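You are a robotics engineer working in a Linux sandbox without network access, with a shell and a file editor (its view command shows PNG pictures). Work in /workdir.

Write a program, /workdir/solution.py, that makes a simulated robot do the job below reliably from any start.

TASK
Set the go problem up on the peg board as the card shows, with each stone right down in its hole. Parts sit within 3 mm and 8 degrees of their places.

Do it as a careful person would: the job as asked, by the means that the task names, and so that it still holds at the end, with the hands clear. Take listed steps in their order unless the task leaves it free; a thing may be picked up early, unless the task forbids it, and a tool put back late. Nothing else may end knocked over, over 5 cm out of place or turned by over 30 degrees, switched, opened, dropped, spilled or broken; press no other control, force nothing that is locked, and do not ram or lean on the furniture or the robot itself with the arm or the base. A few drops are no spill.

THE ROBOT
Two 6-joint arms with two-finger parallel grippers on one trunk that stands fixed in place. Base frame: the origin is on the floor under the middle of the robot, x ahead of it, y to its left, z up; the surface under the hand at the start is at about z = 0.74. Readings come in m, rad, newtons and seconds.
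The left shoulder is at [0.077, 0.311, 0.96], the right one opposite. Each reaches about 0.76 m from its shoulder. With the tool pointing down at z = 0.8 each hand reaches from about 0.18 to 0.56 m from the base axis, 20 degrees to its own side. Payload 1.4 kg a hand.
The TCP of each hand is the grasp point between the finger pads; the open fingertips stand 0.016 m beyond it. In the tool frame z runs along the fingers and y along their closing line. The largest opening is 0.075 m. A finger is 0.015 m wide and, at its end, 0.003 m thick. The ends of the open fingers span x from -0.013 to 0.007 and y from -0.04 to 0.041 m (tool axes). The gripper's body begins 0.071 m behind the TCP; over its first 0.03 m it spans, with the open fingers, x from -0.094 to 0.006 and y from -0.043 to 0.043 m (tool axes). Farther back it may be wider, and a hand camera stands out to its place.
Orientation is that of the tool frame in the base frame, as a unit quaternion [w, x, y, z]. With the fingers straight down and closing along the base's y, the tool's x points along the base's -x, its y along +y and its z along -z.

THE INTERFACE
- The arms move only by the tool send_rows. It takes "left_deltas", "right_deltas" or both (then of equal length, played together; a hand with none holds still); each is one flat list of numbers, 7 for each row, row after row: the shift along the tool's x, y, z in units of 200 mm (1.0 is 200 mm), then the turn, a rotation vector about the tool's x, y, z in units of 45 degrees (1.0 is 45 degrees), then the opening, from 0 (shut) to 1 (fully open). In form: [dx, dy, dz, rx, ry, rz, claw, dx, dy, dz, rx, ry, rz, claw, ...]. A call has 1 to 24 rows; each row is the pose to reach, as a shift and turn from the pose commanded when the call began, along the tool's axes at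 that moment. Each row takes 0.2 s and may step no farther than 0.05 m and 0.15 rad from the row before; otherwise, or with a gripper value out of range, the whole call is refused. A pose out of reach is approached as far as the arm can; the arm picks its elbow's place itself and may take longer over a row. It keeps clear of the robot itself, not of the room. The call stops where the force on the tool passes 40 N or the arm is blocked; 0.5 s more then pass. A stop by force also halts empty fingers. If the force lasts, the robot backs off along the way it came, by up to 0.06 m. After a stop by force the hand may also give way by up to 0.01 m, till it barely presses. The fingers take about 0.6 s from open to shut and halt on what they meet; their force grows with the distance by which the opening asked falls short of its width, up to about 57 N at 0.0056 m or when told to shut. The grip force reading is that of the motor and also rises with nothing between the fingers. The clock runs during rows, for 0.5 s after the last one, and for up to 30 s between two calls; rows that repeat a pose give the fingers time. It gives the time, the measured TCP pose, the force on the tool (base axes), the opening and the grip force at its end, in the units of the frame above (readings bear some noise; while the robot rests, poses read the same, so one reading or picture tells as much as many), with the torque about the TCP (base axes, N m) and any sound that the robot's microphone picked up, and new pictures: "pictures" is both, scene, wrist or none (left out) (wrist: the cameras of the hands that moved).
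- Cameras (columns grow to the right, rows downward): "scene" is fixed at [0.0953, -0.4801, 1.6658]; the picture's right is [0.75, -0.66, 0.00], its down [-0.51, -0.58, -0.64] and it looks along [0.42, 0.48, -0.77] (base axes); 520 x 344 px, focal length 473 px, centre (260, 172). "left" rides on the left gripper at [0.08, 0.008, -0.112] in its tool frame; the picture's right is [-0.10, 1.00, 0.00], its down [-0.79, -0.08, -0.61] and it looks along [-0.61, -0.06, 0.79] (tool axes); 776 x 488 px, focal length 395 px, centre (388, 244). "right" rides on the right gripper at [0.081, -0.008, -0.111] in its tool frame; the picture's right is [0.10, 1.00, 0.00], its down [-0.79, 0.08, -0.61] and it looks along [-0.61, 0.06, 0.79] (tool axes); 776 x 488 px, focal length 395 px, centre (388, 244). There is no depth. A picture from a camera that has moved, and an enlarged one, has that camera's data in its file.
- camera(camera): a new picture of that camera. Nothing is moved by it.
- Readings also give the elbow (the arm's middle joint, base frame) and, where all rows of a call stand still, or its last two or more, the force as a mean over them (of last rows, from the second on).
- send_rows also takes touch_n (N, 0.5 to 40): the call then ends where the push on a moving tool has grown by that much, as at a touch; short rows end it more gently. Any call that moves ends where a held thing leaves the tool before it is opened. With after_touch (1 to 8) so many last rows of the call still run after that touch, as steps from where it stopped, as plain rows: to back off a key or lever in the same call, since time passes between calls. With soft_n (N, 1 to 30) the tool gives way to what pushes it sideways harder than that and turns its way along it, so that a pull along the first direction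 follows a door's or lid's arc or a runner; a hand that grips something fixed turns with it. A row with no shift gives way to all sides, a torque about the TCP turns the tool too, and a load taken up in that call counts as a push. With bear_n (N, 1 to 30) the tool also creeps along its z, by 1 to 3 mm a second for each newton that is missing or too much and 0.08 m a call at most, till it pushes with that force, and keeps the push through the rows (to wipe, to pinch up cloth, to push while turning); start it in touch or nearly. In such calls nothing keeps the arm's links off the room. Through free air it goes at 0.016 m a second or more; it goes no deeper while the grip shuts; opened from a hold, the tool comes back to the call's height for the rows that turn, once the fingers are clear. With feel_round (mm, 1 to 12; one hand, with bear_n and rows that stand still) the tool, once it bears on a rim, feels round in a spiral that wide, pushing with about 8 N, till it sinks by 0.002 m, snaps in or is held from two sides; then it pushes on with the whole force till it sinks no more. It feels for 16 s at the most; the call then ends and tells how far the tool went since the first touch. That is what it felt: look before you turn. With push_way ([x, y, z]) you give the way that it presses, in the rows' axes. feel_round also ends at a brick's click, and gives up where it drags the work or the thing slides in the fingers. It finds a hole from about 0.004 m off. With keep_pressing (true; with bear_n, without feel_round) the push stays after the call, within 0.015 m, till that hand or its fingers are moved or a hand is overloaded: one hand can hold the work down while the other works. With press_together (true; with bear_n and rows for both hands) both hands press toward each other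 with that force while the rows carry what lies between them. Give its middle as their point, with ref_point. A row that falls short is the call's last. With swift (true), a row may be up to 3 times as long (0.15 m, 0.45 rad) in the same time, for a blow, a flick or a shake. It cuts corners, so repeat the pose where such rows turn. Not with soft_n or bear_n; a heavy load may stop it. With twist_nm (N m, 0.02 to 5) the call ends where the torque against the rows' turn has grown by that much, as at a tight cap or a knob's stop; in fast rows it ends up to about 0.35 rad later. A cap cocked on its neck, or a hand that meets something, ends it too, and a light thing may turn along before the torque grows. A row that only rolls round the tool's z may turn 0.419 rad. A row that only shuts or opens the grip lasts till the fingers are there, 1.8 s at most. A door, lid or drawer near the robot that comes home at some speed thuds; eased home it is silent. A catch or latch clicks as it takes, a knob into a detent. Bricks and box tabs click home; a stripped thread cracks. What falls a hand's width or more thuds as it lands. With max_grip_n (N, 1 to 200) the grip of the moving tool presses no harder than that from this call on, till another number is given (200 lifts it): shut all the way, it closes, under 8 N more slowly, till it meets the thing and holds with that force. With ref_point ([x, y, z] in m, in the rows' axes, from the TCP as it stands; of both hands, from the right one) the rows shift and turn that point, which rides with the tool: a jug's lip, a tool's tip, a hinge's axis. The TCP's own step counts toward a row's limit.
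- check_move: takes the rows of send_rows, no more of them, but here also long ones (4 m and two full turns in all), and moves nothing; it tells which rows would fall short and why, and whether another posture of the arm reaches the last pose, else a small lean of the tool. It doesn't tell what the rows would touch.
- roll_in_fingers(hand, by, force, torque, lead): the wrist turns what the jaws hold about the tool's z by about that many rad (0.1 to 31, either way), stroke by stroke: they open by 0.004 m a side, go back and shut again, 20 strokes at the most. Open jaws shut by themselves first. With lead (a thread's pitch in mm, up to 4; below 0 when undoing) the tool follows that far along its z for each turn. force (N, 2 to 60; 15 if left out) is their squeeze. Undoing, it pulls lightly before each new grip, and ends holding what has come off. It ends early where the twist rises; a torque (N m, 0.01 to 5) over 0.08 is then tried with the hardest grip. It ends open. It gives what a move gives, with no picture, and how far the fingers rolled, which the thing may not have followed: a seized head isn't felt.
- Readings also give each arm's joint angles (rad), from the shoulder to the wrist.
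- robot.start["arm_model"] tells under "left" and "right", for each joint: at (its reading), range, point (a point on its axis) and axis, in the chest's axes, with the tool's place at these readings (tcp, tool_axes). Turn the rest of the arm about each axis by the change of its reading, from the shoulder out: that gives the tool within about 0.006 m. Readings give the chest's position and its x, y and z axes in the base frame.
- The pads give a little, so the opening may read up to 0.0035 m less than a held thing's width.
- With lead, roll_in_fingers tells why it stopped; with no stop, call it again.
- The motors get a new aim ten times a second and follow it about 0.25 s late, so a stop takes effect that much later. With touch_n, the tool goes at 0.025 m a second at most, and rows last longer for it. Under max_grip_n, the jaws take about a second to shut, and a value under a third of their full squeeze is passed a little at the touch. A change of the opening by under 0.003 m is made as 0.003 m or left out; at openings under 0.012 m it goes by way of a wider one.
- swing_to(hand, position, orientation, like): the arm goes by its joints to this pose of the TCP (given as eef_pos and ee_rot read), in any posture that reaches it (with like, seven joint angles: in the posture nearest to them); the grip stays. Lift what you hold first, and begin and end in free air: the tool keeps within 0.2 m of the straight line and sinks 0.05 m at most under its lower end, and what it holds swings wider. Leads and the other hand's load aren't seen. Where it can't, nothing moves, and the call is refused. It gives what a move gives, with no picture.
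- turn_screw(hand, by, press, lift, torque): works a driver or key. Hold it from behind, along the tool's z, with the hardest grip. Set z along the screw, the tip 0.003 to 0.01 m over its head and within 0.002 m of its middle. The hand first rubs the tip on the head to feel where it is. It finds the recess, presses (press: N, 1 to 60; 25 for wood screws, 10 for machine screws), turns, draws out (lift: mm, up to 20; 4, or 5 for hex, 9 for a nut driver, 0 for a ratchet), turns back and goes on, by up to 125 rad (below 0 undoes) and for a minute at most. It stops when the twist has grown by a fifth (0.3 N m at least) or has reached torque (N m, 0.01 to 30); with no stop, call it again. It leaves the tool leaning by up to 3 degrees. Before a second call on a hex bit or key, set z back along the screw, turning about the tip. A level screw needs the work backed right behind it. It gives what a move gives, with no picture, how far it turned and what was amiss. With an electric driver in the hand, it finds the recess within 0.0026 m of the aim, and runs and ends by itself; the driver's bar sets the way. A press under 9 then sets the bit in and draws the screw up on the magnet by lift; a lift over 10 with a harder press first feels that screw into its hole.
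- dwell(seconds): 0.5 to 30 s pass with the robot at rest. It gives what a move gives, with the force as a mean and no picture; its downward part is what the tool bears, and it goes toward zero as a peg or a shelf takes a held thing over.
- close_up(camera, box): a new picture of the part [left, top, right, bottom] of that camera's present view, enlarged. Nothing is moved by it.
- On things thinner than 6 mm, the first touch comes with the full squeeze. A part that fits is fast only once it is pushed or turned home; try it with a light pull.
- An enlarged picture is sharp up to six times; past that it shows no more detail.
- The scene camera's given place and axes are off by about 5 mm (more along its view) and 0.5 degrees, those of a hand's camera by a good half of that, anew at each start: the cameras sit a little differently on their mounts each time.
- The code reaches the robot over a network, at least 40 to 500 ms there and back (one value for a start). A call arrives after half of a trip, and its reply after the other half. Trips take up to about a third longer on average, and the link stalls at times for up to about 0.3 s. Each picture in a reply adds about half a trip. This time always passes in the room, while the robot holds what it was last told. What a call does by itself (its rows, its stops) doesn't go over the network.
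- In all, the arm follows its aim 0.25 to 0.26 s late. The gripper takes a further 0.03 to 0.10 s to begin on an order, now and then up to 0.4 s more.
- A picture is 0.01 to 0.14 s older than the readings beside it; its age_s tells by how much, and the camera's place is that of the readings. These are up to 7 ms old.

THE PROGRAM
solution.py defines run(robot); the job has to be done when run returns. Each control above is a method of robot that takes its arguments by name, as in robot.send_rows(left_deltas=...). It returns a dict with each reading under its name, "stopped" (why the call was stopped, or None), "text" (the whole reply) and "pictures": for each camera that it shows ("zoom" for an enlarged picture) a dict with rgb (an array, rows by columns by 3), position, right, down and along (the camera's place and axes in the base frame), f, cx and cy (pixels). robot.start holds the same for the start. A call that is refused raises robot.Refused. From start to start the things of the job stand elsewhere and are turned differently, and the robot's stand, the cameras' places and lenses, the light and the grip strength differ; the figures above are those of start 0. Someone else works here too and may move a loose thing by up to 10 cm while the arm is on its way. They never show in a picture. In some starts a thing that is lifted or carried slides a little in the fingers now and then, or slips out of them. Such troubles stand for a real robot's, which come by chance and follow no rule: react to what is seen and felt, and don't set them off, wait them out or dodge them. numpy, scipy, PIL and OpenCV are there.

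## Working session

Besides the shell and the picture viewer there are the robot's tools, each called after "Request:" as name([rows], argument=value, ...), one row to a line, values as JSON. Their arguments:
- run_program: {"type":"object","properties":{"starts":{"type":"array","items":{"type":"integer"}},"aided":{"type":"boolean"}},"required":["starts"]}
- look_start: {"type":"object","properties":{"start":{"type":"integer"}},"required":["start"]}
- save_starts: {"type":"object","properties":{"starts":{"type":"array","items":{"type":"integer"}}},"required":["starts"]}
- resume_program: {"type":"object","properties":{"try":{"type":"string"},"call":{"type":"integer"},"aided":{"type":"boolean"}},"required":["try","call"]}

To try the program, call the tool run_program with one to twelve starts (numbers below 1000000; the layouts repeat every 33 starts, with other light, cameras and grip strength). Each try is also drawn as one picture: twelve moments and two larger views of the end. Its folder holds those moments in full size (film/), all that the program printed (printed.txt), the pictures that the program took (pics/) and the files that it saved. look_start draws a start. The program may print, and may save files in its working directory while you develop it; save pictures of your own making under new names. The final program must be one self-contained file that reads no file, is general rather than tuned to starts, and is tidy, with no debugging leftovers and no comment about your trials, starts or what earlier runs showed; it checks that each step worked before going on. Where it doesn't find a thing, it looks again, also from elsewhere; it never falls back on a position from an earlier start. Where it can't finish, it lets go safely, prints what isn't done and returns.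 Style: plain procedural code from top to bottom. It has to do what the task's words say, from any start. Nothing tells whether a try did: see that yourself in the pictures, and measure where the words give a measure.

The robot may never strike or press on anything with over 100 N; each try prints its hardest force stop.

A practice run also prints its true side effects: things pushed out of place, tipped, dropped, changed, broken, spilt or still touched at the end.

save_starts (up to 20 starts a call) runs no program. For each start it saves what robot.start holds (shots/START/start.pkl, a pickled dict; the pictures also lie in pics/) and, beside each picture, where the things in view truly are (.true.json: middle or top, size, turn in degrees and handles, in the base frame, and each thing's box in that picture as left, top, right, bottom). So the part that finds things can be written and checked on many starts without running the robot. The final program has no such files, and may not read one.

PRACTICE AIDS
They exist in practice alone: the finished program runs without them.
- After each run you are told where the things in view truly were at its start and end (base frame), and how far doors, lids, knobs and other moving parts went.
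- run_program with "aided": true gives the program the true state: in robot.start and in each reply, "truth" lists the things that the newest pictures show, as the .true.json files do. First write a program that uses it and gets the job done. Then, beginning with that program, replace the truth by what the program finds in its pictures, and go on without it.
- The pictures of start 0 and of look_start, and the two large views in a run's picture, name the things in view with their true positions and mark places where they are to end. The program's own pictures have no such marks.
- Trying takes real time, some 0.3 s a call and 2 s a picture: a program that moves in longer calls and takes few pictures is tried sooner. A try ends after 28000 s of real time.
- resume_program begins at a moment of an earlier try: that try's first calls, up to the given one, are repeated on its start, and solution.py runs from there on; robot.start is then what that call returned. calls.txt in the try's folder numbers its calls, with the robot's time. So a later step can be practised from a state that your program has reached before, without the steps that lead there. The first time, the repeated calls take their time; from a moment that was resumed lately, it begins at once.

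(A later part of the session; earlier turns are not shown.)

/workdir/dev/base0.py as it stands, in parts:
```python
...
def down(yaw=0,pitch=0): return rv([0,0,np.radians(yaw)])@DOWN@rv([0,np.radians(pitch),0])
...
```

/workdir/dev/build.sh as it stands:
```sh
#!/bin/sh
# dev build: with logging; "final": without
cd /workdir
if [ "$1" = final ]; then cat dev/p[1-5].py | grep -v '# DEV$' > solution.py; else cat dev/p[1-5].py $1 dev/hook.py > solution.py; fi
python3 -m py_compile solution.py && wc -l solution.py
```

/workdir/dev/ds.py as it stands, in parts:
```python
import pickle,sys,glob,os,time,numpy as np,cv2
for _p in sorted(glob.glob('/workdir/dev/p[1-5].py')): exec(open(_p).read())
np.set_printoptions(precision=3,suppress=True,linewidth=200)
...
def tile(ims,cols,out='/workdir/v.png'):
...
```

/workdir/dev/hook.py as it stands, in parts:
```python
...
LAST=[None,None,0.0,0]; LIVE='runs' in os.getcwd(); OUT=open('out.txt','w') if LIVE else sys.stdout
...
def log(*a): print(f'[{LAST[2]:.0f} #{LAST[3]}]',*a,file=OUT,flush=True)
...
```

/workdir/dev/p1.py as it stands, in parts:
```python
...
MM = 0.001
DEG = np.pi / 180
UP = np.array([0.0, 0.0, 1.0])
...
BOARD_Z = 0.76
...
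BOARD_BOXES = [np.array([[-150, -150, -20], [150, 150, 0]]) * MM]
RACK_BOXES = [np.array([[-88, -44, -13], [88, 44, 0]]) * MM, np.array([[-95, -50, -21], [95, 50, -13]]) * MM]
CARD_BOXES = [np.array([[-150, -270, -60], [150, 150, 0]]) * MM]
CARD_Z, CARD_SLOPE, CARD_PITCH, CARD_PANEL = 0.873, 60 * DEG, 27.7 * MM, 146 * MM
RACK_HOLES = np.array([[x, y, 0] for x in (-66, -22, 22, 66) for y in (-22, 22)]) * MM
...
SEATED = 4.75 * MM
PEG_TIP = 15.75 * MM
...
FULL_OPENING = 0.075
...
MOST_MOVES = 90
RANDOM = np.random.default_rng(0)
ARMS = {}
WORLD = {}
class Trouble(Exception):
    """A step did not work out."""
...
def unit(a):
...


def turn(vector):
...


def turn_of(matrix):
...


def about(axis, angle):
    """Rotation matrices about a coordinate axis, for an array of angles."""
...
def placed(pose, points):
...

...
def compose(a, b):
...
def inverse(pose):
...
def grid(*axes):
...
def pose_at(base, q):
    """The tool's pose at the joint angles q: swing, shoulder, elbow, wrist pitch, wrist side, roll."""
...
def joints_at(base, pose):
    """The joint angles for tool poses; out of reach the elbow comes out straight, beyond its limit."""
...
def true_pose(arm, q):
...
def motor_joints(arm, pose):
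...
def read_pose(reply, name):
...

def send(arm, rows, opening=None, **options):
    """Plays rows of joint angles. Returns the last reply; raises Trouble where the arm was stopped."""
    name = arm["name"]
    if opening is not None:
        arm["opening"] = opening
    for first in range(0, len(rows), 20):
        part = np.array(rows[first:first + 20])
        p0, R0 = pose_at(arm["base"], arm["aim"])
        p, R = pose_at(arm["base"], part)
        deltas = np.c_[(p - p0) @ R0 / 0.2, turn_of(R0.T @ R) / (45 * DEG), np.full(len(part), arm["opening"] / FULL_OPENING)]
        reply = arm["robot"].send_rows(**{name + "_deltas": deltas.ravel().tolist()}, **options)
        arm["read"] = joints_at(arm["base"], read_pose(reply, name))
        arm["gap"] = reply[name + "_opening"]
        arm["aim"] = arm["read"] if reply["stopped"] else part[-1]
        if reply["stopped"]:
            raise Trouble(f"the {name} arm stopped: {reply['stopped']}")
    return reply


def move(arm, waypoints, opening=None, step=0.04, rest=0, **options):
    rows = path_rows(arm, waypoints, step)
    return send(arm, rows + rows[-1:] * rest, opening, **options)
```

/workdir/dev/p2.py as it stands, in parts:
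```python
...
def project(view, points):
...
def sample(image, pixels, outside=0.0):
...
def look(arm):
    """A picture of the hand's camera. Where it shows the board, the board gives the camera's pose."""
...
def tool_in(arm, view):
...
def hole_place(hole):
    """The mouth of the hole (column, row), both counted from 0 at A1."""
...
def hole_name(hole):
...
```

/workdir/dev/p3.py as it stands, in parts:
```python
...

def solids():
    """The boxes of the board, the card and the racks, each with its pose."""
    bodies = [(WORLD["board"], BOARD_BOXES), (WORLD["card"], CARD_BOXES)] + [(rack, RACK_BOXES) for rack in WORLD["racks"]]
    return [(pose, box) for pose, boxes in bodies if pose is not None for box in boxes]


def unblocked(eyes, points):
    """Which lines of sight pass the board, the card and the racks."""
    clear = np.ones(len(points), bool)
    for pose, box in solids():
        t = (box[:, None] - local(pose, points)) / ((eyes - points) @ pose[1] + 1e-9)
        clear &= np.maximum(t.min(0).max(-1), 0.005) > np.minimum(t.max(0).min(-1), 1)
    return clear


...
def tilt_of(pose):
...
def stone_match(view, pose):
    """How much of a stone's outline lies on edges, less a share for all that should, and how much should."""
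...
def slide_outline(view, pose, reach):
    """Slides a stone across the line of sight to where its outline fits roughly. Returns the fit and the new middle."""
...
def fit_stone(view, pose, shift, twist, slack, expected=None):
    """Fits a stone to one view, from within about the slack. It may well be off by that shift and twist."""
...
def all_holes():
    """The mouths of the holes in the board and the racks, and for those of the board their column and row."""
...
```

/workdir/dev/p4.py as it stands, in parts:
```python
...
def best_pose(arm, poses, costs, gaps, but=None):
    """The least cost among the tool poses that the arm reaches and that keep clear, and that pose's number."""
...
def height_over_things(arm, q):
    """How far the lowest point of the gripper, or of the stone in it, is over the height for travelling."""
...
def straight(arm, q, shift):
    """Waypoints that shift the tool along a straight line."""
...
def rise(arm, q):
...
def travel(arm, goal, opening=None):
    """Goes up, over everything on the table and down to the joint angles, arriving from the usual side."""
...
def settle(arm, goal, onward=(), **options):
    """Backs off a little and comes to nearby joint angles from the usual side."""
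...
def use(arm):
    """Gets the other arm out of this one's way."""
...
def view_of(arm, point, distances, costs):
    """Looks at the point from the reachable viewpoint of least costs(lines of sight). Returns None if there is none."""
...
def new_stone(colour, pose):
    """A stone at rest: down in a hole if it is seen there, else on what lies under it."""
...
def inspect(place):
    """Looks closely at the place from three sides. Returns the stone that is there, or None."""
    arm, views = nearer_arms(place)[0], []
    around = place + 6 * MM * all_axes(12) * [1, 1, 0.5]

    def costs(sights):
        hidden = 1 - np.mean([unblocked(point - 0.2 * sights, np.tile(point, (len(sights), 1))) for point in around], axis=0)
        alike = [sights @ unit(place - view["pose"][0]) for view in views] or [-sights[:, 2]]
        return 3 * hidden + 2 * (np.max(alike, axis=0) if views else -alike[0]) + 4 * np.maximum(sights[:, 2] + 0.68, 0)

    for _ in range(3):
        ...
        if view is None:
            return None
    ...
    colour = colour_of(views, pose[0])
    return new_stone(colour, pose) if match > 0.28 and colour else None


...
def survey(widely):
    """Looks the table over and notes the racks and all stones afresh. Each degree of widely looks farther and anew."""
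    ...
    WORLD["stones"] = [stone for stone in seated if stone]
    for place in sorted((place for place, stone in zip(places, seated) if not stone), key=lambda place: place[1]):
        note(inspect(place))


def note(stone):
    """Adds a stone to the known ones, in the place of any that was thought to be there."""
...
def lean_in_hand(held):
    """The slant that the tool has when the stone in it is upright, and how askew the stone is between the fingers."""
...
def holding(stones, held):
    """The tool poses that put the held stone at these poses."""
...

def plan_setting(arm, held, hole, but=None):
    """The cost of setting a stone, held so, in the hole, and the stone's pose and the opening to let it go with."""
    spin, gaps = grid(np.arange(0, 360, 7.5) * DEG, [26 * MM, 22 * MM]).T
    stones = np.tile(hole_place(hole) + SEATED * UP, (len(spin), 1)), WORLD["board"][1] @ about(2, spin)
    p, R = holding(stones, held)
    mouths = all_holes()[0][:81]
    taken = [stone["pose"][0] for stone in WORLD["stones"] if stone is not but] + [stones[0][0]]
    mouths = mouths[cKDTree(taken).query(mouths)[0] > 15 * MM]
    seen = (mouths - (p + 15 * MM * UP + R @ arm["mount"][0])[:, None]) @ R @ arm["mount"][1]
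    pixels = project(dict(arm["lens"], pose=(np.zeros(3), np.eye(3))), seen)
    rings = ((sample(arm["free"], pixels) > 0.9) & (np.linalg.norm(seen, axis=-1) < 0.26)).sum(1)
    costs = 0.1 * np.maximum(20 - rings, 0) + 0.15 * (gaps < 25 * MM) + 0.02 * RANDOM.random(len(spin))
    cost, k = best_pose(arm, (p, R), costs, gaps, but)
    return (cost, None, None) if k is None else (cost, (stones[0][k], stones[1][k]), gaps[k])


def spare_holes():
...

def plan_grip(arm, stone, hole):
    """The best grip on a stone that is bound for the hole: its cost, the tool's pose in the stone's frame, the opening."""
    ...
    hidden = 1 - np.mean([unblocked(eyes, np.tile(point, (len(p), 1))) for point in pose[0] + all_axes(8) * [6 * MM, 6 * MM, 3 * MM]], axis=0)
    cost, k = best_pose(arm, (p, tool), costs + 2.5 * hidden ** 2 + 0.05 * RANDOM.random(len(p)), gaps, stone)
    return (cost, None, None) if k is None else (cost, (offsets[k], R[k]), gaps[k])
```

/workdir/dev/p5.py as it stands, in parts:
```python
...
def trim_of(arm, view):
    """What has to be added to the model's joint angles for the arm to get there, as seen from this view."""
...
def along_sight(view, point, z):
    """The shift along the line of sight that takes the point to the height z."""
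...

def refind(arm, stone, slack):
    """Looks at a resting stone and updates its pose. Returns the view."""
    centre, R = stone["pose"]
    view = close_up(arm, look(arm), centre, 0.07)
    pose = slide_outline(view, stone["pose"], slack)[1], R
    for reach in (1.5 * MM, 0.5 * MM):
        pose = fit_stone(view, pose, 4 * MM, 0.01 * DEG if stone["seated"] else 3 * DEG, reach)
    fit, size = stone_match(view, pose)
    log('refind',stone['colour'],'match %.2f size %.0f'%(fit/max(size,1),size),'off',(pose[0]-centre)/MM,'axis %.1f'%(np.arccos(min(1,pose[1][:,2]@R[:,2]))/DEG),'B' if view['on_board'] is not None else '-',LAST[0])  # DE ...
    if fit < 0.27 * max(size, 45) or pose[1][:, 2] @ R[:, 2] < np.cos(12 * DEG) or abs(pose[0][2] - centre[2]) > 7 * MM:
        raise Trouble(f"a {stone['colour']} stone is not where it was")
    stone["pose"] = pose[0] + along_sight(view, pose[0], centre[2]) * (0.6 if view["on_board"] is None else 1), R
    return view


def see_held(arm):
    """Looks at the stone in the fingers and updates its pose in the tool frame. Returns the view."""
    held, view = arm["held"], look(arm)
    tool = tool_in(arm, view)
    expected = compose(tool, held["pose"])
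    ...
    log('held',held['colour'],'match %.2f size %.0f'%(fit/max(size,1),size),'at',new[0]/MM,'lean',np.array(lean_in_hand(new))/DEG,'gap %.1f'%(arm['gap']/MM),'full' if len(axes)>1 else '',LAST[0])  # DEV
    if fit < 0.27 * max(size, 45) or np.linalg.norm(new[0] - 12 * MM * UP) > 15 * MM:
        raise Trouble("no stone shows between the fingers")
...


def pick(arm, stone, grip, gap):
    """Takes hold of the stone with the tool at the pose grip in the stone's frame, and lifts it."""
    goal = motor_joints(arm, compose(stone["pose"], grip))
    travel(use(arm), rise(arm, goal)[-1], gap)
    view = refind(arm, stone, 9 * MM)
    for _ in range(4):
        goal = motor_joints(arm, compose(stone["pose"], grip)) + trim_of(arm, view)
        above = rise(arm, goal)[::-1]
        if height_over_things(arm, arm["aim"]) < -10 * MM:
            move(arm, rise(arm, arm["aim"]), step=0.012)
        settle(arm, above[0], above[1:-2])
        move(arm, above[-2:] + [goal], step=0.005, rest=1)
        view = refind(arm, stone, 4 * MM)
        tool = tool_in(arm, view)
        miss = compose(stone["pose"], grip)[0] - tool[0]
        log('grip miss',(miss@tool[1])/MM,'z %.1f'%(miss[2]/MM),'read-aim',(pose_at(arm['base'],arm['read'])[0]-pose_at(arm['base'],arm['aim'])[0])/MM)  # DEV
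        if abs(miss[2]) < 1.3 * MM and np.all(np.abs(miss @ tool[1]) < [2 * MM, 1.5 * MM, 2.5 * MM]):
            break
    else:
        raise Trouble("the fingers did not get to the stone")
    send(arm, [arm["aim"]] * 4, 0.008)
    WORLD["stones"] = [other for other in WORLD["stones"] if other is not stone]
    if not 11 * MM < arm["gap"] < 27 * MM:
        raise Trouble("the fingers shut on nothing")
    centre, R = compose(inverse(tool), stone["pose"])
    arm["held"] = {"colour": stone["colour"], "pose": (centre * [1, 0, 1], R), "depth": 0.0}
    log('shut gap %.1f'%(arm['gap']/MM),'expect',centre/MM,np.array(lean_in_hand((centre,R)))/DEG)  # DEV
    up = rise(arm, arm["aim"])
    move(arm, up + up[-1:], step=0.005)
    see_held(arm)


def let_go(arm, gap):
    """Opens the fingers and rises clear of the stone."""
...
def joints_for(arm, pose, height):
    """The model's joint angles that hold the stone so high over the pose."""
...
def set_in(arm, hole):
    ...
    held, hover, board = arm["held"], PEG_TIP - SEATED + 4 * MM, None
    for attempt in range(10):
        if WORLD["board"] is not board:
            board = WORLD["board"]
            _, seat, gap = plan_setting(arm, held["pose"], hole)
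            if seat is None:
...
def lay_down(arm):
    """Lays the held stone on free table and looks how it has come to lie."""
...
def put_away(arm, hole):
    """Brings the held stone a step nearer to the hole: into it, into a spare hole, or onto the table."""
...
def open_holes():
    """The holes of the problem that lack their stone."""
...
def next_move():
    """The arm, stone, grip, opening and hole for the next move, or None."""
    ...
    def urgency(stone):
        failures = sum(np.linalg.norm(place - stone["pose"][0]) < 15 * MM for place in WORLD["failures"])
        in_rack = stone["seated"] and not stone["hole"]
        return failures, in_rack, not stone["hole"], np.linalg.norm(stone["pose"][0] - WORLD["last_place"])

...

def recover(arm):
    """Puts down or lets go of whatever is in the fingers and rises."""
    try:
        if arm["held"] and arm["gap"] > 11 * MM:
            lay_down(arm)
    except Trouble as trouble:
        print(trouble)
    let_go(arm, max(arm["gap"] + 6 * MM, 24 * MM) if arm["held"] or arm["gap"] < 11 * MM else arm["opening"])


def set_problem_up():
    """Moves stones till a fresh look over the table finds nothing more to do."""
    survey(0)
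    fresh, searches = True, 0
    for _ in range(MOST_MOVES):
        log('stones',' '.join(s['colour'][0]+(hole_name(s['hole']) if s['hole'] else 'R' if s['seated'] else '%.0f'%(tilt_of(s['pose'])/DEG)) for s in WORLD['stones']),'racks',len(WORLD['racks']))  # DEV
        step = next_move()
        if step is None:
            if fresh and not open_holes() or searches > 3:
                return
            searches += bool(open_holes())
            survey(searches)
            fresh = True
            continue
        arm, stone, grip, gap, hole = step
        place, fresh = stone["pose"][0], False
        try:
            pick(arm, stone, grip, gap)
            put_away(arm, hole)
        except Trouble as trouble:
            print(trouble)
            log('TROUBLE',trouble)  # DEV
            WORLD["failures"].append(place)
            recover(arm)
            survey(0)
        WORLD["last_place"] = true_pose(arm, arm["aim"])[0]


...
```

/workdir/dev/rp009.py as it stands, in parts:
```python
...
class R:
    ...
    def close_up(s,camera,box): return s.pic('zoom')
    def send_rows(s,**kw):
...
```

View /workdir/v.png

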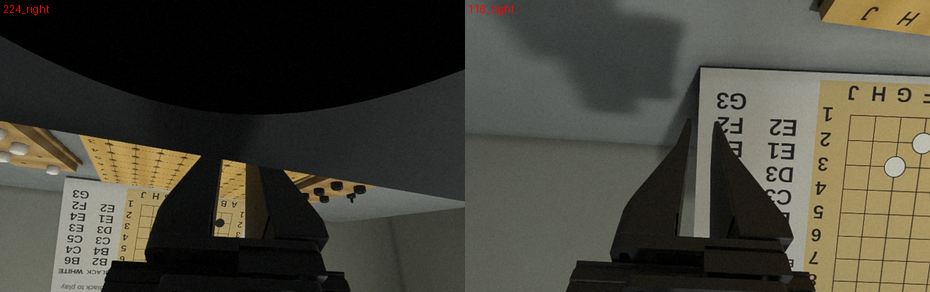

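```bash
cd /workdir; cat > dev/ed.py <<'EOF'
import glob
def sub(old,new):
    hits=[f for f in sorted(glob.glob('/workdir/dev/p[1-5].py')) if old in open(f).read()]
    assert len(hits)==1 and open(hits[0]).read().count(old)==1,(hits,old[:80])
    s=open(hits[0]).read(); open(hits[0],'w').write(s.replace(old,new))
def fn(name,new):
    """replace a whole top-level function (new='' deletes it)"""
    import re
    hits=[f for f in sorted(glob.glob('/workdir/dev/p[1-5].py')) if '\ndef '+name+'(' in open(f).read()]
    assert len(hits)==1,(name,hits)
    s=open(hits[0]).read(); a=s.index('\ndef '+name+'(')+1; m=re.search(r'\n\n\n(?=\S)',s[a:]); b=a+m.start() if m else len(s.rstrip('\n'))
    s=s[:a]+new.strip('\n')+s[b:] if new else s[:a]+s[b:].lstrip('\n')
    open(hits[0],'w').write(s)
EOF
cat > /tmp/e.py <<'EOF'
import sys; sys.path.insert(0,'/workdir/dev')
from ed import *
sub('''CARD_Z, CARD_SLOPE''','''STAND_BOXES = [np.array(box) * MM for box in ([[-300, -700, 700], [210, 700, 870]], [[-30, 210, 700], [150, 390, 1000]],
                                              [[-30, -390, 700], [150, -210, 1000]])]
CARD_Z, CARD_SLOPE''')
fn('solids','''
def solids():
    """The boxes of the robot's stand, the board, the card and the racks, each with its pose."""
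    bodies = [((np.zeros(3), np.eye(3)), STAND_BOXES), (WORLD["board"], BOARD_BOXES), (WORLD["card"], CARD_BOXES)]
    bodies += [(rack, RACK_BOXES) for rack in WORLD["racks"]]
    return [(pose, box) for pose, boxes in bodies if pose is not None for box in boxes]
''')
sub("Which lines of sight pass the board, the card and the racks.","Which lines of sight pass all solids.")
fn('send','''
def send(arm, rows, opening=None, **options):
    """Plays rows of joint angles. Returns the last reply; raises Trouble where the arm did not get through them."""
    name, robot = arm["name"], arm["robot"]
    if opening is not None:
        arm["opening"] = opening
    for first in range(0, len(rows), 20):
        part = np.array(rows[first:first + 20])
        p0, R0 = pose_at(arm["base"], arm["aim"])
        p, R = pose_at(arm["base"], part)
        deltas = np.c_[(p - p0) @ R0 / 0.2, turn_of(R0.T @ R) / (45 * DEG), np.full(len(part), arm["opening"] / FULL_OPENING)]
        try:
            reply = robot.send_rows(**{name + "_deltas": deltas.ravel().tolist()}, **options)
            arm.update(aim=part[-1], read=joints_at(arm["base"], read_pose(reply, name)), gap=reply[name + "_opening"])
            if reply["stopped"] or "out of reach" in reply["text"] or np.abs(arm["read"] - arm["aim"]).max() > 6 * DEG:
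                # Rows count from the commanded pose, so that is made a known one again.
                log('SHORT',reply['stopped'],[k+': '+str(v) for k,v in reply.items() if 'reach' in k],(arm['read']-arm['aim'])/DEG)  # DEV
                arm["aim"] = arm["read"]
                robot.swing_to(hand=name, position=list(reply[name + "_eef_pos"]), orientation=list(reply[name + "_ee_rot"]))
                raise Trouble(f"the {name} arm stopped: {reply['stopped'] or 'it could not go on'}")
        except robot.Refused as refusal:
            raise Trouble(f"a move of the {name} arm was refused: {refusal}")
    return reply
''')
fn('plan_setting','''
def plan_setting(arm, held, hole, but=None):
    """The cost of setting a stone, held so, in the hole, and the stone's pose and the opening to let it go with."""
    spin, gaps, short = grid(np.arange(0, 360, 7.5) * DEG, [26 * MM, 22 * MM], [0, 2.5 * MM, 5 * MM]).T
    stones = hole_place(hole) + (SEATED + short[:, None]) * UP, WORLD["board"][1] @ about(2, spin)
    p, R = holding(stones, held)
    mouths = all_holes()[0][:81]
    taken = [stone["pose"][0] for stone in WORLD["stones"] if stone is not but] + [stones[0][0]]
    mouths = mouths[cKDTree(taken).query(mouths)[0] > 15 * MM]
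    seen = (mouths - (p + 15 * MM * UP + R @ arm["mount"][0])[:, None]) @ R @ arm["mount"][1]
    pixels = project(dict(arm["lens"], pose=(np.zeros(3), np.eye(3))), seen)
    rings = ((sample(arm["free"], pixels) > 0.9) & (np.linalg.norm(seen, axis=-1) < 0.26)).sum(1)
    costs = 0.1 * np.maximum(20 - rings, 0) + 0.15 * (gaps < 25 * MM) + short / (3 * MM) + 0.02 * RANDOM.random(len(spin))
    cost, k = best_pose(arm, (p, R), costs, gaps, but)
    return (cost, None, None) if k is None else (cost, (stones[0][k], stones[1][k]), gaps[k])
''')
sub('''def plan_grip(arm, stone, hole):''','''def failures_at(place):
    return sum(np.linalg.norm(failed - place) < 15 * MM for failed in WORLD["failures"])


def plan_grip(arm, stone, hole):''')
sub('''    cost, k = best_pose(arm, (p, tool), costs + 2.5 * hidden ** 2 + 0.05 * RANDOM.random(len(p)), gaps, stone)''',
'''    variety = (0.05 + failures_at(pose[0])) * np.tile(RANDOM.random(61), len(p))[:len(p)]
    cost, k = best_pose(arm, (p, tool), costs + 2.5 * hidden ** 2 + variety, gaps, stone)''')
sub('''        failures = sum(np.linalg.norm(place - stone["pose"][0]) < 15 * MM for place in WORLD["failures"])
''','')
sub("return failures, in_rack,","return failures_at(stone[\"pose\"][0]), in_rack,")
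fn('refind','''
def refind(arm, stone, slack):
    """Looks at a resting stone. Returns the view, and the stone's pose as seen from it."""
    centre, R = stone["pose"]
    view = close_up(arm, look(arm), centre, 0.07)
    pose = slide_outline(view, stone["pose"], slack)[1], R
    for reach in (1.5 * MM, 0.5 * MM):
        pose = fit_stone(view, pose, 4 * MM, 0.01 * DEG if stone["seated"] else 3 * DEG, reach)
    fit, size = stone_match(view, pose)
    log('refind',stone['colour'],'match %.2f size %.0f'%(fit/max(size,1),size),'off',(pose[0]-centre)/MM,'axis %.1f'%(np.arccos(min(1,pose[1][:,2]@R[:,2]))/DEG),'B' if view['on_board'] is not None else '-',LAST[0])  # DEV
    if fit < 0.2 * max(size, 45) or pose[1][:, 2] @ R[:, 2] < np.cos(12 * DEG) or abs(pose[0][2] - centre[2]) > 8 * MM:
        raise Trouble(f"a {stone['colour']} stone is not where it was")
    return view, (pose[0] + along_sight(view, pose[0], centre[2]) * (0.5 if view["on_board"] is None else 1), R)
''')
fn('pick','''
def pick(arm, stone, grip, gap):
    """Takes hold of the stone with the tool at the pose grip in the stone's frame, and lifts it."""
    goal = motor_joints(arm, compose(stone["pose"], grip))
    travel(use(arm), rise(arm, goal)[-1], gap)
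    view, pose = refind(arm, stone, 9 * MM)
    for _ in range(4):
        goal = motor_joints(arm, compose(pose, grip)) + trim_of(arm, view)
        above = rise(arm, goal)[::-1]
        if height_over_things(arm, arm["aim"]) < -10 * MM:
            move(arm, rise(arm, arm["aim"]), step=0.012)
        settle(arm, above[0], above[1:-2])
        move(arm, above[-2:] + [goal], step=0.005, rest=1)
        view, pose = refind(arm, dict(stone, pose=(pose[0] + along_sight(view, pose[0], stone["pose"][0][2]), pose[1])), 6 * MM)
        tool = tool_in(arm, view)
        miss = compose(pose, grip)[0] - tool[0]
        log('grip miss',(miss@tool[1])/MM,'z %.1f'%(miss[2]/MM),'read-aim',(pose_at(arm['base'],arm['read'])[0]-pose_at(arm['base'],arm['aim'])[0])/MM)  # DEV
        if abs(miss[2]) < 1.3 * MM and np.all(np.abs(miss @ tool[1]) < [2 * MM, 1.5 * MM, 2.5 * MM]):
            break
    else:
        raise Trouble("the fingers did not get to the stone")
    send(arm, [arm["aim"]] * 4, 0.008)
    WORLD["stones"] = [other for other in WORLD["stones"] if other is not stone]
    if not 11 * MM < arm["gap"] < 27 * MM:
        raise Trouble("the fingers shut on nothing")
    centre, R = compose(inverse(tool), pose)
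    arm["held"] = {"colour": stone["colour"], "pose": (centre * [1, 0, 1], R), "depth": 0.0}
    log('shut gap %.1f'%(arm['gap']/MM),'expect',centre/MM,np.array(lean_in_hand((centre,R)))/DEG)  # DEV
    up = rise(arm, arm["aim"])
    move(arm, up + up[-1:], step=0.005)
    see_held(arm)
''')
sub("if fit < 0.27 * max(size, 45) or np.linalg.norm(new[0] - 12","if fit < 0.22 * max(size, 45) or np.linalg.norm(new[0] - 12")
fn('set_in','''
def hover_over(arm, hole):
    """Brings the held stone's peg just over the hole. Returns the last view and the plan, or None where that fails."""
    held, board, planned = arm["held"], None, None
    for _ in range(10):
        if WORLD["board"] is not board or np.abs(placed(held["pose"], PEG_TIP * np.eye(3)[2]) - planned).max() > 2 * MM:
            board, planned = WORLD["board"], placed(held["pose"], PEG_TIP * np.eye(3)[2])
            _, seat, gap = plan_setting(arm, held["pose"], hole)
            if seat is None:
                return None
            over = hole_place(hole) + (PEG_TIP + 4 * MM) * UP, seat[1]
            travel(arm, joints_for(arm, over, 8 * MM))
        view = see_held(arm)
        if view["on_board"] is None:
            board = None
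        if WORLD["board"] is board:
            now = compose(tool_in(arm, view), held["pose"])
            miss = placed(now, -PEG_TIP * UP) - hole_place(hole)
            log('hover miss',miss/MM,'tilt %.1f'%(tilt_of(now)/DEG),'trim',trim_of(arm,view)/DEG)  # DEV
            if np.linalg.norm(miss[:2]) < 0.6 * MM and tilt_of(now) < 2.5 * DEG and miss[2] < 7 * MM:
                return view, seat, gap
            settle(arm, joints_for(arm, (over[0], turn(np.cross(now[1][:, 2], UP)) @ now[1]), 0) + trim_of(arm, view))
    return None


def sink(arm, view, depth):
    """Lowers the tool by the depth from where the view has it. Returns a new view and how far the tool went down."""
    before = tool_in(arm, view)[0][2], true_pose(arm, arm["read"])[0][2]
    rep = move(arm, straight(arm, arm["aim"], -depth * UP), step=0.002, rest=1)
    seen = look(arm)
    log('sink %.1f'%(depth/MM),'seen',(tool_in(arm,seen)[0]-tool_in(arm,view)[0])/MM,'read %.1f'%((true_pose(arm,arm['read'])[0][2]-before[1])/MM),'B' if seen['on_board'] is not None else '-','F',rep[arm['name']+'_force'])  # DEV
    if view["on_board"] is None or seen["on_board"] is None:
        return seen, before[1] - true_pose(arm, arm["read"])[0][2]
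    return seen, before[0] - tool_in(arm, seen)[0][2]


def check_seat(arm, stone):
    """Makes sure that the stone sits right down in its hole."""
    settle(arm, arm["aim"])
    view, pose = refind(arm, stone, 7 * MM)
    if view["on_board"] is None and view_of(arm, pose[0], [0.2, 0.24], lambda sights: np.abs(sights[:, 2] + 0.75)):
        view, pose = refind(arm, stone, 7 * MM)
    log('seat off',(pose[0]-stone['pose'][0])/MM)  # DEV
    if view["on_board"] is None or np.linalg.norm(pose[0] - stone["pose"][0]) > 1.5 * MM:
        raise Trouble(f"the stone at {hole_name(stone['hole'])} is not right down")


def set_in(arm, hole):
    """Sets the held stone in the hole. Returns whether it has left the fingers."""
    held = arm["held"]
    for _ in range(4):
        ready = hover_over(arm, hole)
        if ready is None:
            return False
        view, seat, gap = ready
        height = placed(compose(tool_in(arm, view), held["pose"]), -PEG_TIP * UP)[2] - BOARD_Z
        view, sunk = sink(arm, view, height + 6 * MM)
        if sunk > height + 3 * MM:
            sink(arm, view, height - sunk + PEG_TIP - (seat[0][2] - BOARD_Z) + 0.3 * MM)
            let_go(arm, gap)
            stone = new_stone(held["colour"], (hole_place(hole) + SEATED * UP, np.eye(3)))
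            note(stone)
            check_seat(arm, stone)
            return True
        # The peg stands on the board, which tells how far from the camera it truly is.
        view = see_held(arm)
        tip = placed(compose(tool_in(arm, view), held["pose"]), -PEG_TIP * UP)
        held["depth"] += np.clip(along_sight(view, tip, BOARD_Z) @ unit(tip - view["pose"][0]), -2.5 * MM, 2.5 * MM)
        log('MISSED hole, depth %.1f'%(held['depth']/MM))  # DEV
    return False
''')
fn('set_problem_up','''
def set_problem_up():
    """Moves stones till a fresh look over the table finds nothing more to do."""
    known, fresh, searches = False, False, 0
    for _ in range(MOST_MOVES):
        log('stones',' '.join(s['colour'][0]+(hole_name(s['hole']) if s['hole'] else 'R' if s['seated'] else '%.0f'%(tilt_of(s['pose'])/DEG)) for s in WORLD['stones']),'racks',len(WORLD['racks']))  # DEV
        step = next_move() if known else None
        try:
            if step:
                arm, stone, grip, gap, hole = step
                pick(arm, stone, grip, gap)
                put_away(arm, hole)
                fresh, WORLD["last_place"] = False, true_pose(arm, arm["aim"])[0]
            elif fresh and (not open_holes() or searches > 3):
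                return
            else:
                searches += fresh
                survey(searches)
                known = fresh = True
        except Trouble as trouble:
            print(trouble)
            log('TROUBLE',trouble)  # DEV
            WORLD["failures"] += [step[1]["pose"][0]] if step else []
            known = fresh = False
            for arm in ARMS.values():
                recover(arm)
''')
fn('recover','''
def recover(arm):
    """Puts down or lets go of whatever is in the fingers, and rises."""
    for _ in range(3):
        try:
            if arm["held"] and arm["gap"] > 11 * MM:
                lay_down(arm)
            elif arm["opening"] < 11 * MM or height_over_things(arm, arm["aim"]) < -10 * MM:
                let_go(arm, max(arm["gap"] + 5 * MM, arm["opening"], 22 * MM))
            return
        except Trouble as trouble:
            print(trouble)
''')
sub('''    for place in sorted((place for place, stone in zip(places, seated) if not stone), key=lambda place: place[1]):
        note(inspect(place))''','''    log('survey',widely,'racks',[r[0] for r in WORLD['racks']],'seated',len(WORLD['stones']),'inspect',[p[:2] for p,s in zip(places,seated) if not s])  # DEV
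    for place in sorted((place for place, stone in zip(places, seated) if not stone), key=lambda place: place[1]):
        note(inspect(place))''')
sub('''    return new_stone(colour, pose) if match > 0.28 and colour else None''','''    log('inspect',place,'->',colour,pose[0],'tilt %.0f match %.2f'%(tilt_of(pose)/DEG,match),LAST[0])  # DEV
    return new_stone(colour, pose) if match > 0.26 and colour else None''')
EOF
python3 /tmp/e.py && dev/build.sh && sed -n '/^def lay_down/,/^def put_away/p' dev/p5.py
```

```text
1596 solution.py
def lay_down(arm):
    """Lays the held stone on free table and looks how it has come to lie."""
    pose = plan_laying(arm, arm["held"]["pose"])
    log('lay at',pose[0],'tilt %.0f'%(tilt_of(pose)/DEG))  # DEV
    travel(arm, joints_for(arm, pose, 20 * MM))
    view = see_held(arm)
    now = compose(tool_in(arm, view), arm["held"]["pose"])
    drop = now[0][2] - TABLE_Z - resting_height(tilt_of(now))
    move(arm, straight(arm, arm["aim"], -drop * UP), step=0.004, rest=1)
    let_go(arm, arm["gap"] + 10 * MM)
    stone = inspect(now[0] - drop * UP)
    if stone is None:
        raise Trouble("a stone that was laid down is not there")
    note(stone)


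def put_away(arm, hole):
```

```bash
cd /workdir; cat > /tmp/e.py <<'EOF'
import sys; sys.path.insert(0,'/workdir/dev')
from ed import *
sub('''    held, view = arm["held"], look(arm)
''','''    if arm["gap"] < 11 * MM:
        raise Trouble("a stone has left the fingers")
    held, view = arm["held"], look(arm)
''')
sub('''    if fit < 0.22 * max(size, 45) or np.linalg.norm(new[0] - 12 * MM * UP) > 15 * MM:
        raise Trouble("no stone shows between the fingers")
    held["pose"] = new
''','''    held["seen"] = fit > 0.22 * max(size, 45) and np.linalg.norm(new[0] - 12 * MM * UP) < 15 * MM
    if held["seen"]:
        held["pose"] = new
''')
sub('''    for _ in range(10):
        if WORLD["board"] is not board or np.abs(placed(held["pose"], PEG_TIP * np.eye(3)[2]) - planned).max() > 2 * MM:
            board, planned = WORLD["board"], placed(held["pose"], PEG_TIP * np.eye(3)[2])
            _, seat, gap = plan_setting(arm, held["pose"], hole)''','''    for attempt in range(10):
        if WORLD["board"] is not board or np.abs(placed(held["pose"], -PEG_TIP * UP) - planned).max() > 2 * MM:
            board, planned = WORLD["board"], placed(held["pose"], -PEG_TIP * UP)
            _, seat, gap = plan_setting(arm, held["pose"], hole, variety=0.02 + 0.2 * attempt)''')
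sub('''        if view["on_board"] is None:
            board = None
''','''        if view["on_board"] is None or not held["seen"]:
            board = None
''')
sub("def plan_setting(arm, held, hole, but=None):","def plan_setting(arm, held, hole, but=None, variety=0.0):")
sub("+ 0.02 * RANDOM.random(len(spin))","+ variety * np.repeat(RANDOM.random(48), 6)")
EOF
python3 /tmp/e.py && dev/build.sh; rm -rf runs/002_* runs/004_* runs/005_* runs/006_*
```

```text
1598 solution.py
```

Request:
run_program(starts=[73,84,66,71,77,86])

```text
start 73: the program ran to its end; ended at 2740 s after 1748 calls; force stops 0; side effects: go white5 on the floor; go white6 is still touched; picture: runs/013_start73/film.png
truly, at the start (base frame, m): go board middle [0.493, -0.067, 0.75], turned -92.0 degrees; black go stone middle [0.425, 0.187, 0.762], turned 91.0 degrees; black go stone middle [0.426, 0.143, 0.762], turned 91.0 degrees; black go stone middle [0.443, 0.221, 0.752], turned -30.0 degrees; black go stone middle [0.47, 0.144, 0.762], turned 91.0 degrees; black go stone middle [0.513, 0.189, 0.762], turned 91.0 degrees; black go stone middle [0.514, 0.145, 0.762], turned 91.0 degrees; white go stone middle [0.436, -0.298, 0.762], turned 98.0 degrees; white go stone middle [0.428, -0.429, 0.747], turned 90.0 degrees; white go stone middle [0.48, -0.292, 0.762], turned 98.0 degrees; white go stone middle [0.486, -0.335, 0.762], turned 98.0 degrees; white go stone middle [0.526, -0.245, 0.749], turned 14.0 degrees; white go stone middle [0.529, -0.33, 0.762], turned 98.0 degrees; white go stone middle [0.567, -0.28, 0.762], turned 98.0 degrees; black stone rack middle [0.492, 0.166, 0.75], turned -89.0 degrees; white stone rack middle [0.505, -0.311,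 0.75], turned -82.0 degrees
truly, at the end (base frame, m): go board middle [0.493, -0.066, 0.75], turned -92.0 degrees; black go stone middle [0.373, -0.062, 0.761], turned -7.0 degrees; black go stone middle [0.434, -0.034, 0.761], turned 171.0 degrees; black go stone middle [0.406, 0.027, 0.761], turned -98.0 degrees; black go stone middle [0.435, -0.004, 0.761], turned 39.0 degrees; black go stone middle [0.403, -0.063, 0.761], turned 142.0 degrees; black go stone middle [0.466, 0.025, 0.761], turned 108.0 degrees; white go stone middle [0.465, -0.005, 0.761], turned 157.0 degrees; white go stone middle [0.526, 0.022, 0.761], turned 29.0 degrees; white go stone middle [0.495, -0.006, 0.761], turned 51.0 degrees; white go stone middle [0.463, -0.065, 0.761], turned -168.0 degrees; white go stone middle [0.271, -0.429, 0.99], turned -15.0 degrees; white go stone middle [0.433, -0.064, 0.761], turned -168.0 degrees; white stone rack middle [0.504, -0.311, 0.75], turned -82.0 degrees; black stone rack middle [0.491, 0.169, 0.75], turned -89.0 degrees
no free place to lay a stone down
no free place to lay a stone down
no free place to lay a stone down
no free place to lay a stone down
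a white stone is not where it was
no free place to lay a stone down
no free place to lay a stone down
no free place to lay a stone down
no free place to lay a stone down
not set: F2 G3

start 84: the program ran to its end; ended at 2525 s after 1552 calls; force stops 0; side effects: none; picture: runs/013_start84/film.png
truly, at the start (base frame, m): go board middle [0.507, -0.067, 0.75], turned -95.0 degrees; black go stone middle [0.387, 0.166, 0.752], turned 156.0 degrees; black go stone middle [0.473, 0.152, 0.762], turned 101.0 degrees; black go stone middle [0.508, 0.204, 0.762], turned 101.0 degrees; black go stone middle [0.469, 0.103, 0.748], turned -134.0 degrees; black go stone middle [0.551, 0.213, 0.762], turned 101.0 degrees; black go stone middle [0.559, 0.169, 0.762], turned 101.0 degrees; white go stone middle [0.437, -0.298, 0.762], turned 98.0 degrees; white go stone middle [0.443, -0.342, 0.762], turned 98.0 degrees; white go stone middle [0.48, -0.292, 0.762], turned 98.0 degrees; white go stone middle [0.499, -0.369, 0.752], turned 134.0 degrees; white go stone middle [0.524, -0.286, 0.762], turned 98.0 degrees; white go stone middle [0.53, -0.33, 0.762], turned 98.0 degrees; white go stone middle [0.568, -0.28, 0.762], turned 98.0 degrees; white stone rack middle [0.505, -0.311, 0.75], turned -82.0 degrees; black stone rack middle [0.534, 0.187, 0.75], turned -79.0 degrees
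truly, at the end (base frame, m): go board middle [0.507, -0.067, 0.75], turned -95.0 degrees; black go stone middle [0.425, 0.03, 0.761], turned 33.0 degrees; black go stone middle [0.484, 0.025, 0.761], turned 134.0 degrees; black go stone middle [0.45, -0.033, 0.761], turned 85.0 degrees; black go stone middle [0.417, -0.06, 0.761], turned -79.0 degrees; black go stone middle [0.388, -0.057, 0.761], turned -71.0 degrees; black go stone middle [0.452, -0.003, 0.761], turned 104.0 degrees; white go stone middle [0.544, 0.02, 0.761], turned 78.0 degrees; white go stone middle [0.477, -0.065, 0.761], turned 168.0 degrees; white go stone middle [0.447, -0.062, 0.761], turned -150.0 degrees; white go stone middle [0.442, -0.122, 0.761], turned -72.0 degrees; white go stone middle [0.512, -0.007, 0.761], turned -132.0 degrees; white go stone middle [0.414, -0.09, 0.761], turned -125.0 degrees; white go stone middle [0.482, -0.005, 0.761], turned 131.0 degrees; white stone rack middle [0.505, -0.311, 0.75], turned -82.0 degrees; black stone rack middle [0.533, 0.187, 0.75], turned -79.0 degrees
a stone that was laid down is not there
a white stone is not where it was
the problem is set up

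start 66: the program crashed; ended at 0 s after 2 calls; force stops 0; side effects: none; picture: runs/013_start66/film.png
truly, at the start (base frame, m): go board middle [0.524, -0.03, 0.75], turned -92.0 degrees; black go stone middle [0.491, 0.263, 0.762], turned 101.0 degrees; black go stone middle [0.5, 0.22, 0.762], turned 101.0 degrees; black go stone middle [0.534, 0.271, 0.762], turned 101.0 degrees; black go stone middle [0.543, 0.228, 0.762], turned 101.0 degrees; black go stone middle [0.578, 0.28, 0.762], turned 101.0 degrees; black go stone middle [0.586, 0.237, 0.762], turned 101.0 degrees; white go stone middle [0.455, -0.229, 0.762], turned 90.0 degrees; white go stone middle [0.435, -0.325, 0.752], turned -104.0 degrees; white go stone middle [0.499, -0.229, 0.762], turned 90.0 degrees; white go stone middle [0.499, -0.273, 0.762], turned 90.0 degrees; white go stone middle [0.543, -0.229, 0.762], turned 90.0 degrees; white go stone middle [0.543, -0.273, 0.762], turned 90.0 degrees; white go stone middle [0.587, -0.23, 0.762], turned 90.0 degrees; white stone rack middle [0.521, -0.251, 0.75], turned -90.0 degrees; black stone rack middle [0.56, 0.254, 0.75], turned -79.0 degrees
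truly, at the end (base frame, m): go board middle [0.524, -0.03, 0.75], turned -92.0 degrees; black go stone middle [0.491, 0.263, 0.762], turned 101.0 degrees; black go stone middle [0.5, 0.22, 0.762], turned 101.0 degrees; black go stone middle [0.534, 0.271, 0.762], turned 101.0 degrees; black go stone middle [0.543, 0.228, 0.762], turned 101.0 degrees; black go stone middle [0.578, 0.28, 0.762], turned 101.0 degrees; black go stone middle [0.586, 0.237, 0.762], turned 101.0 degrees; white go stone middle [0.455, -0.229, 0.762], turned 90.0 degrees; white go stone middle [0.435, -0.325, 0.752], turned -104.0 degrees; white go stone middle [0.499, -0.229, 0.762], turned 90.0 degrees; white go stone middle [0.499, -0.273, 0.762], turned 90.0 degrees; white go stone middle [0.543, -0.229, 0.762], turned 90.0 degrees; white go stone middle [0.543, -0.273, 0.762], turned 90.0 degrees; white go stone middle [0.587, -0.23, 0.762], turned 90.0 degrees; white stone rack middle [0.521, -0.251, 0.75], turned -90.0 degrees; black stone rack middle [0.56, 0.254, 0.75], turned -79.0 degrees
a move of the right arm was refused: 1.0013333333333334 is not a number from 0 to 1
Traceback (most recent call last):
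  File "solution.py", line 215, in send
    reply = robot.send_rows(**{name + "_deltas": deltas.ravel().tolist()}, **options)
  File "solution.py", line 1585, in g
    try: rep=f(**kw)
             ~^^^^^^
Refused: 1.0013333333333334 is not a number from 0 to 1

During handling of the above exception, another exception occurred:

Traceback (most recent call last):
  File "solution.py", line 1597, in run
    try: return _run(Spy(robot))
                ~~~~^^^^^^^^^^^^
  File "solution.py", line 1565, in run
    park(arm)
    ~~~~^^^^^
  File "solution.py", line 1004, in park
    travel(arm, PARKED * [arm["side"], 1, 1, 1, 1, 1])
    ~~~~~~^^^^^^^^^^^^^^^^^^^^^^^^^^^^^^^^^^^^^^^^^^^^
  File "solution.py", line 994, in travel
    send(arm, path_rows(arm, path, 0.045) + path_rows(dict(arm, aim=path[-1]), down[1:] + [goal - RUN_UP] * 2 + [goal] * 2, 0.012), opening)
    ~~~~^^^^^^^^^^^^^^^^^^^^^^^^^^^^^^^^^^^^^^^^^^^^^^^^^^^^^^^^^^^^^^^^^^^^^^^^^^^^^^^^^^^^^^^^^^^^^^^^^^^^^^^^^^^^^^^^^^^^^^^^^^^^^^^^^^^^
  File "solution.py", line 224, in send
    raise Trouble(f"a move of the {name} arm was refused: {refusal}")
<run_path>.Trouble: a move of the left arm was refused: 1.0013333333333334 is not a number from 0 to 1

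start 71: the program ran to its end; ended at 1372 s after 813 calls; force stops 0; side effects: none; picture: runs/013_start71/film.png
truly, at the start (base frame, m): go board middle [0.509, -0.021, 0.75], turned -84.0 degrees; black go stone middle [0.431, 0.271, 0.762], turned 92.0 degrees; black go stone middle [0.433, 0.227, 0.762], turned 92.0 degrees; black go stone middle [0.475, 0.273, 0.762], turned 92.0 degrees; black go stone middle [0.487, 0.147, 0.747], turned 44.0 degrees; black go stone middle [0.519, 0.274, 0.762], turned 92.0 degrees; black go stone middle [0.521, 0.23, 0.762], turned 92.0 degrees; white go stone middle [0.456, -0.238, 0.762], turned 90.0 degrees; white go stone middle [0.424, -0.319, 0.752], turned 90.0 degrees; white go stone middle [0.5, -0.238, 0.762], turned 90.0 degrees; white go stone middle [0.5, -0.282, 0.762], turned 90.0 degrees; white go stone middle [0.544, -0.238, 0.762], turned 90.0 degrees; white go stone middle [0.544, -0.282, 0.762], turned 90.0 degrees; white go stone middle [0.588, -0.238, 0.762], turned 90.0 degrees; black stone rack middle [0.498, 0.252, 0.75], turned -88.0 degrees; white stone rack middle [0.522, -0.26, 0.75], turned -90.0 degrees
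truly, at the end (base frame, m): go board middle [0.509, -0.021, 0.75], turned -84.0 degrees; black go stone middle [0.447, 0.002, 0.761], turned 144.0 degrees; black go stone middle [0.443, 0.032, 0.761], turned 14.0 degrees; black go stone middle [0.39, -0.035, 0.761], turned -82.0 degrees; black go stone middle [0.41, 0.058, 0.761], turned -61.0 degrees; black go stone middle [0.42, -0.031, 0.761], turned 114.0 degrees; black go stone middle [0.47, 0.065, 0.761], turned 23.0 degrees; white go stone middle [0.473, 0.035, 0.761], turned 66.0 degrees; white go stone middle [0.529, 0.072, 0.761], turned 55.0 degrees; white go stone middle [0.503, 0.038, 0.761], turned 171.0 degrees; white go stone middle [0.423, -0.062, 0.761], turned 135.0 degrees; white go stone middle [0.45, -0.028, 0.761], turned 141.0 degrees; white go stone middle [0.456, -0.087, 0.761], turned 60.0 degrees; white go stone middle [0.48, -0.025, 0.761], turned 43.0 degrees; black stone rack middle [0.498, 0.252, 0.75], turned -88.0 degrees; white stone rack middle [0.522, -0.26, 0.75], turned -90.0 degrees
the problem is set up

start 77: the program ran to its end; ended at 5290 s after 2861 calls; force stops 2, the hardest at 40 N; side effects: none; picture: runs/013_start77/film.png
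truly, at the start (base frame, m): go board middle [0.502, -0.014, 0.75], turned -91.0 degrees; black go stone middle [0.408, 0.226, 0.752], turned -117.0 degrees; black go stone middle [0.465, 0.201, 0.762], turned 93.0 degrees; black go stone middle [0.496, 0.3, 0.752], turned -15.0 degrees; black go stone middle [0.509, 0.204, 0.762], turned 93.0 degrees; black go stone middle [0.55, 0.25, 0.762], turned 93.0 degrees; black go stone middle [0.553, 0.206, 0.762], turned 93.0 degrees; white go stone middle [0.456, -0.238, 0.762], turned 90.0 degrees; white go stone middle [0.439, -0.314, 0.752], turned 139.0 degrees; white go stone middle [0.5, -0.238, 0.762], turned 90.0 degrees; white go stone middle [0.5, -0.282, 0.762], turned 90.0 degrees; white go stone middle [0.545, -0.197, 0.749], turned 21.0 degrees; white go stone middle [0.544, -0.282, 0.762], turned 90.0 degrees; white go stone middle [0.588, -0.238, 0.762], turned 90.0 degrees; white stone rack middle [0.522, -0.26, 0.75], turned -90.0 degrees; black stone rack middle [0.53, 0.227, 0.75], turned -87.0 degrees
truly, at the end (base frame, m): 
the right arm stopped: stopped in row 3 (right hand): the force on the tool passed its limit at 40 N (the readings are from after the stop); the commanded pose is now the measured one
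no free place to lay a stone down
no free place to lay a stone down
no free place to lay a stone down
no free place to lay a stone down
the stone at B6 is not right down
the right arm stopped: stopped in row 10 (right hand): the force on the tool passed its limit at 40 N (the readings are from after the stop); the commanded pose is now the measured one
not set: G3

start 86: the program ran to its end; ended at 1890 s after 1136 calls; force stops 0; side effects: none; picture: runs/013_start86/film.png
truly, at the start (base frame, m): go board middle [0.484, -0.071, 0.75], turned -87.0 degrees; black go stone middle [0.423, 0.229, 0.762], turned 91.0 degrees; black go stone middle [0.424, 0.185, 0.762], turned 91.0 degrees; black go stone middle [0.467, 0.229, 0.762], turned 91.0 degrees; black go stone middle [0.468, 0.185, 0.762], turned 91.0 degrees; black go stone middle [0.511, 0.23, 0.762], turned 91.0 degrees; black go stone middle [0.517, 0.094, 0.749], turned -165.0 degrees; white go stone middle [0.444, -0.282, 0.762], turned 89.0 degrees; white go stone middle [0.443, -0.326, 0.762], turned 89.0 degrees; white go stone middle [0.488, -0.283, 0.762], turned 89.0 degrees; white go stone middle [0.487, -0.327, 0.762], turned 89.0 degrees; white go stone middle [0.532, -0.283, 0.762], turned 89.0 degrees; white go stone middle [0.531, -0.327, 0.762], turned 89.0 degrees; white go stone middle [0.576, -0.284, 0.762], turned 89.0 degrees; black stone rack middle [0.49, 0.208, 0.75], turned -89.0 degrees; white stone rack middle [0.51, -0.305, 0.75], turned -91.0 degrees
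truly, at the end (base frame, m): go board middle [0.484, -0.071, 0.75], turned -87.0 degrees; black go stone middle [0.42, -0.015, 0.761], turned 26.0 degrees; black go stone middle [0.389, 0.014, 0.761], turned 63.0 degrees; black go stone middle [0.422, -0.045, 0.761], turned 167.0 degrees; black go stone middle [0.448, 0.017, 0.761], turned 24.0 degrees; black go stone middle [0.364, -0.078, 0.761], turned -82.0 degrees; black go stone middle [0.708, 0.149, 0.752], turned 155.0 degrees; white go stone middle [0.509, 0.02, 0.761], turned 137.0 degrees; white go stone middle [0.453, -0.073, 0.761], turned 61.0 degrees; white go stone middle [0.45, -0.013, 0.761], turned -5.0 degrees; white go stone middle [0.395, -0.106, 0.761], turned -143.0 degrees; white go stone middle [0.48, -0.011, 0.761], turned -22.0 degrees; white go stone middle [0.427, -0.134, 0.761], turned 69.0 degrees; white go stone middle [0.423, -0.075, 0.761], turned 136.0 degrees; white stone rack middle [0.509, -0.305, 0.75], turned -91.0 degrees; black stone rack middle [0.489, 0.208, 0.75], turned -89.0 degrees
no free place to lay a stone down
no free place to lay a stone down
no free place to lay a stone down
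no free place to lay a stone down
not set: E2
```

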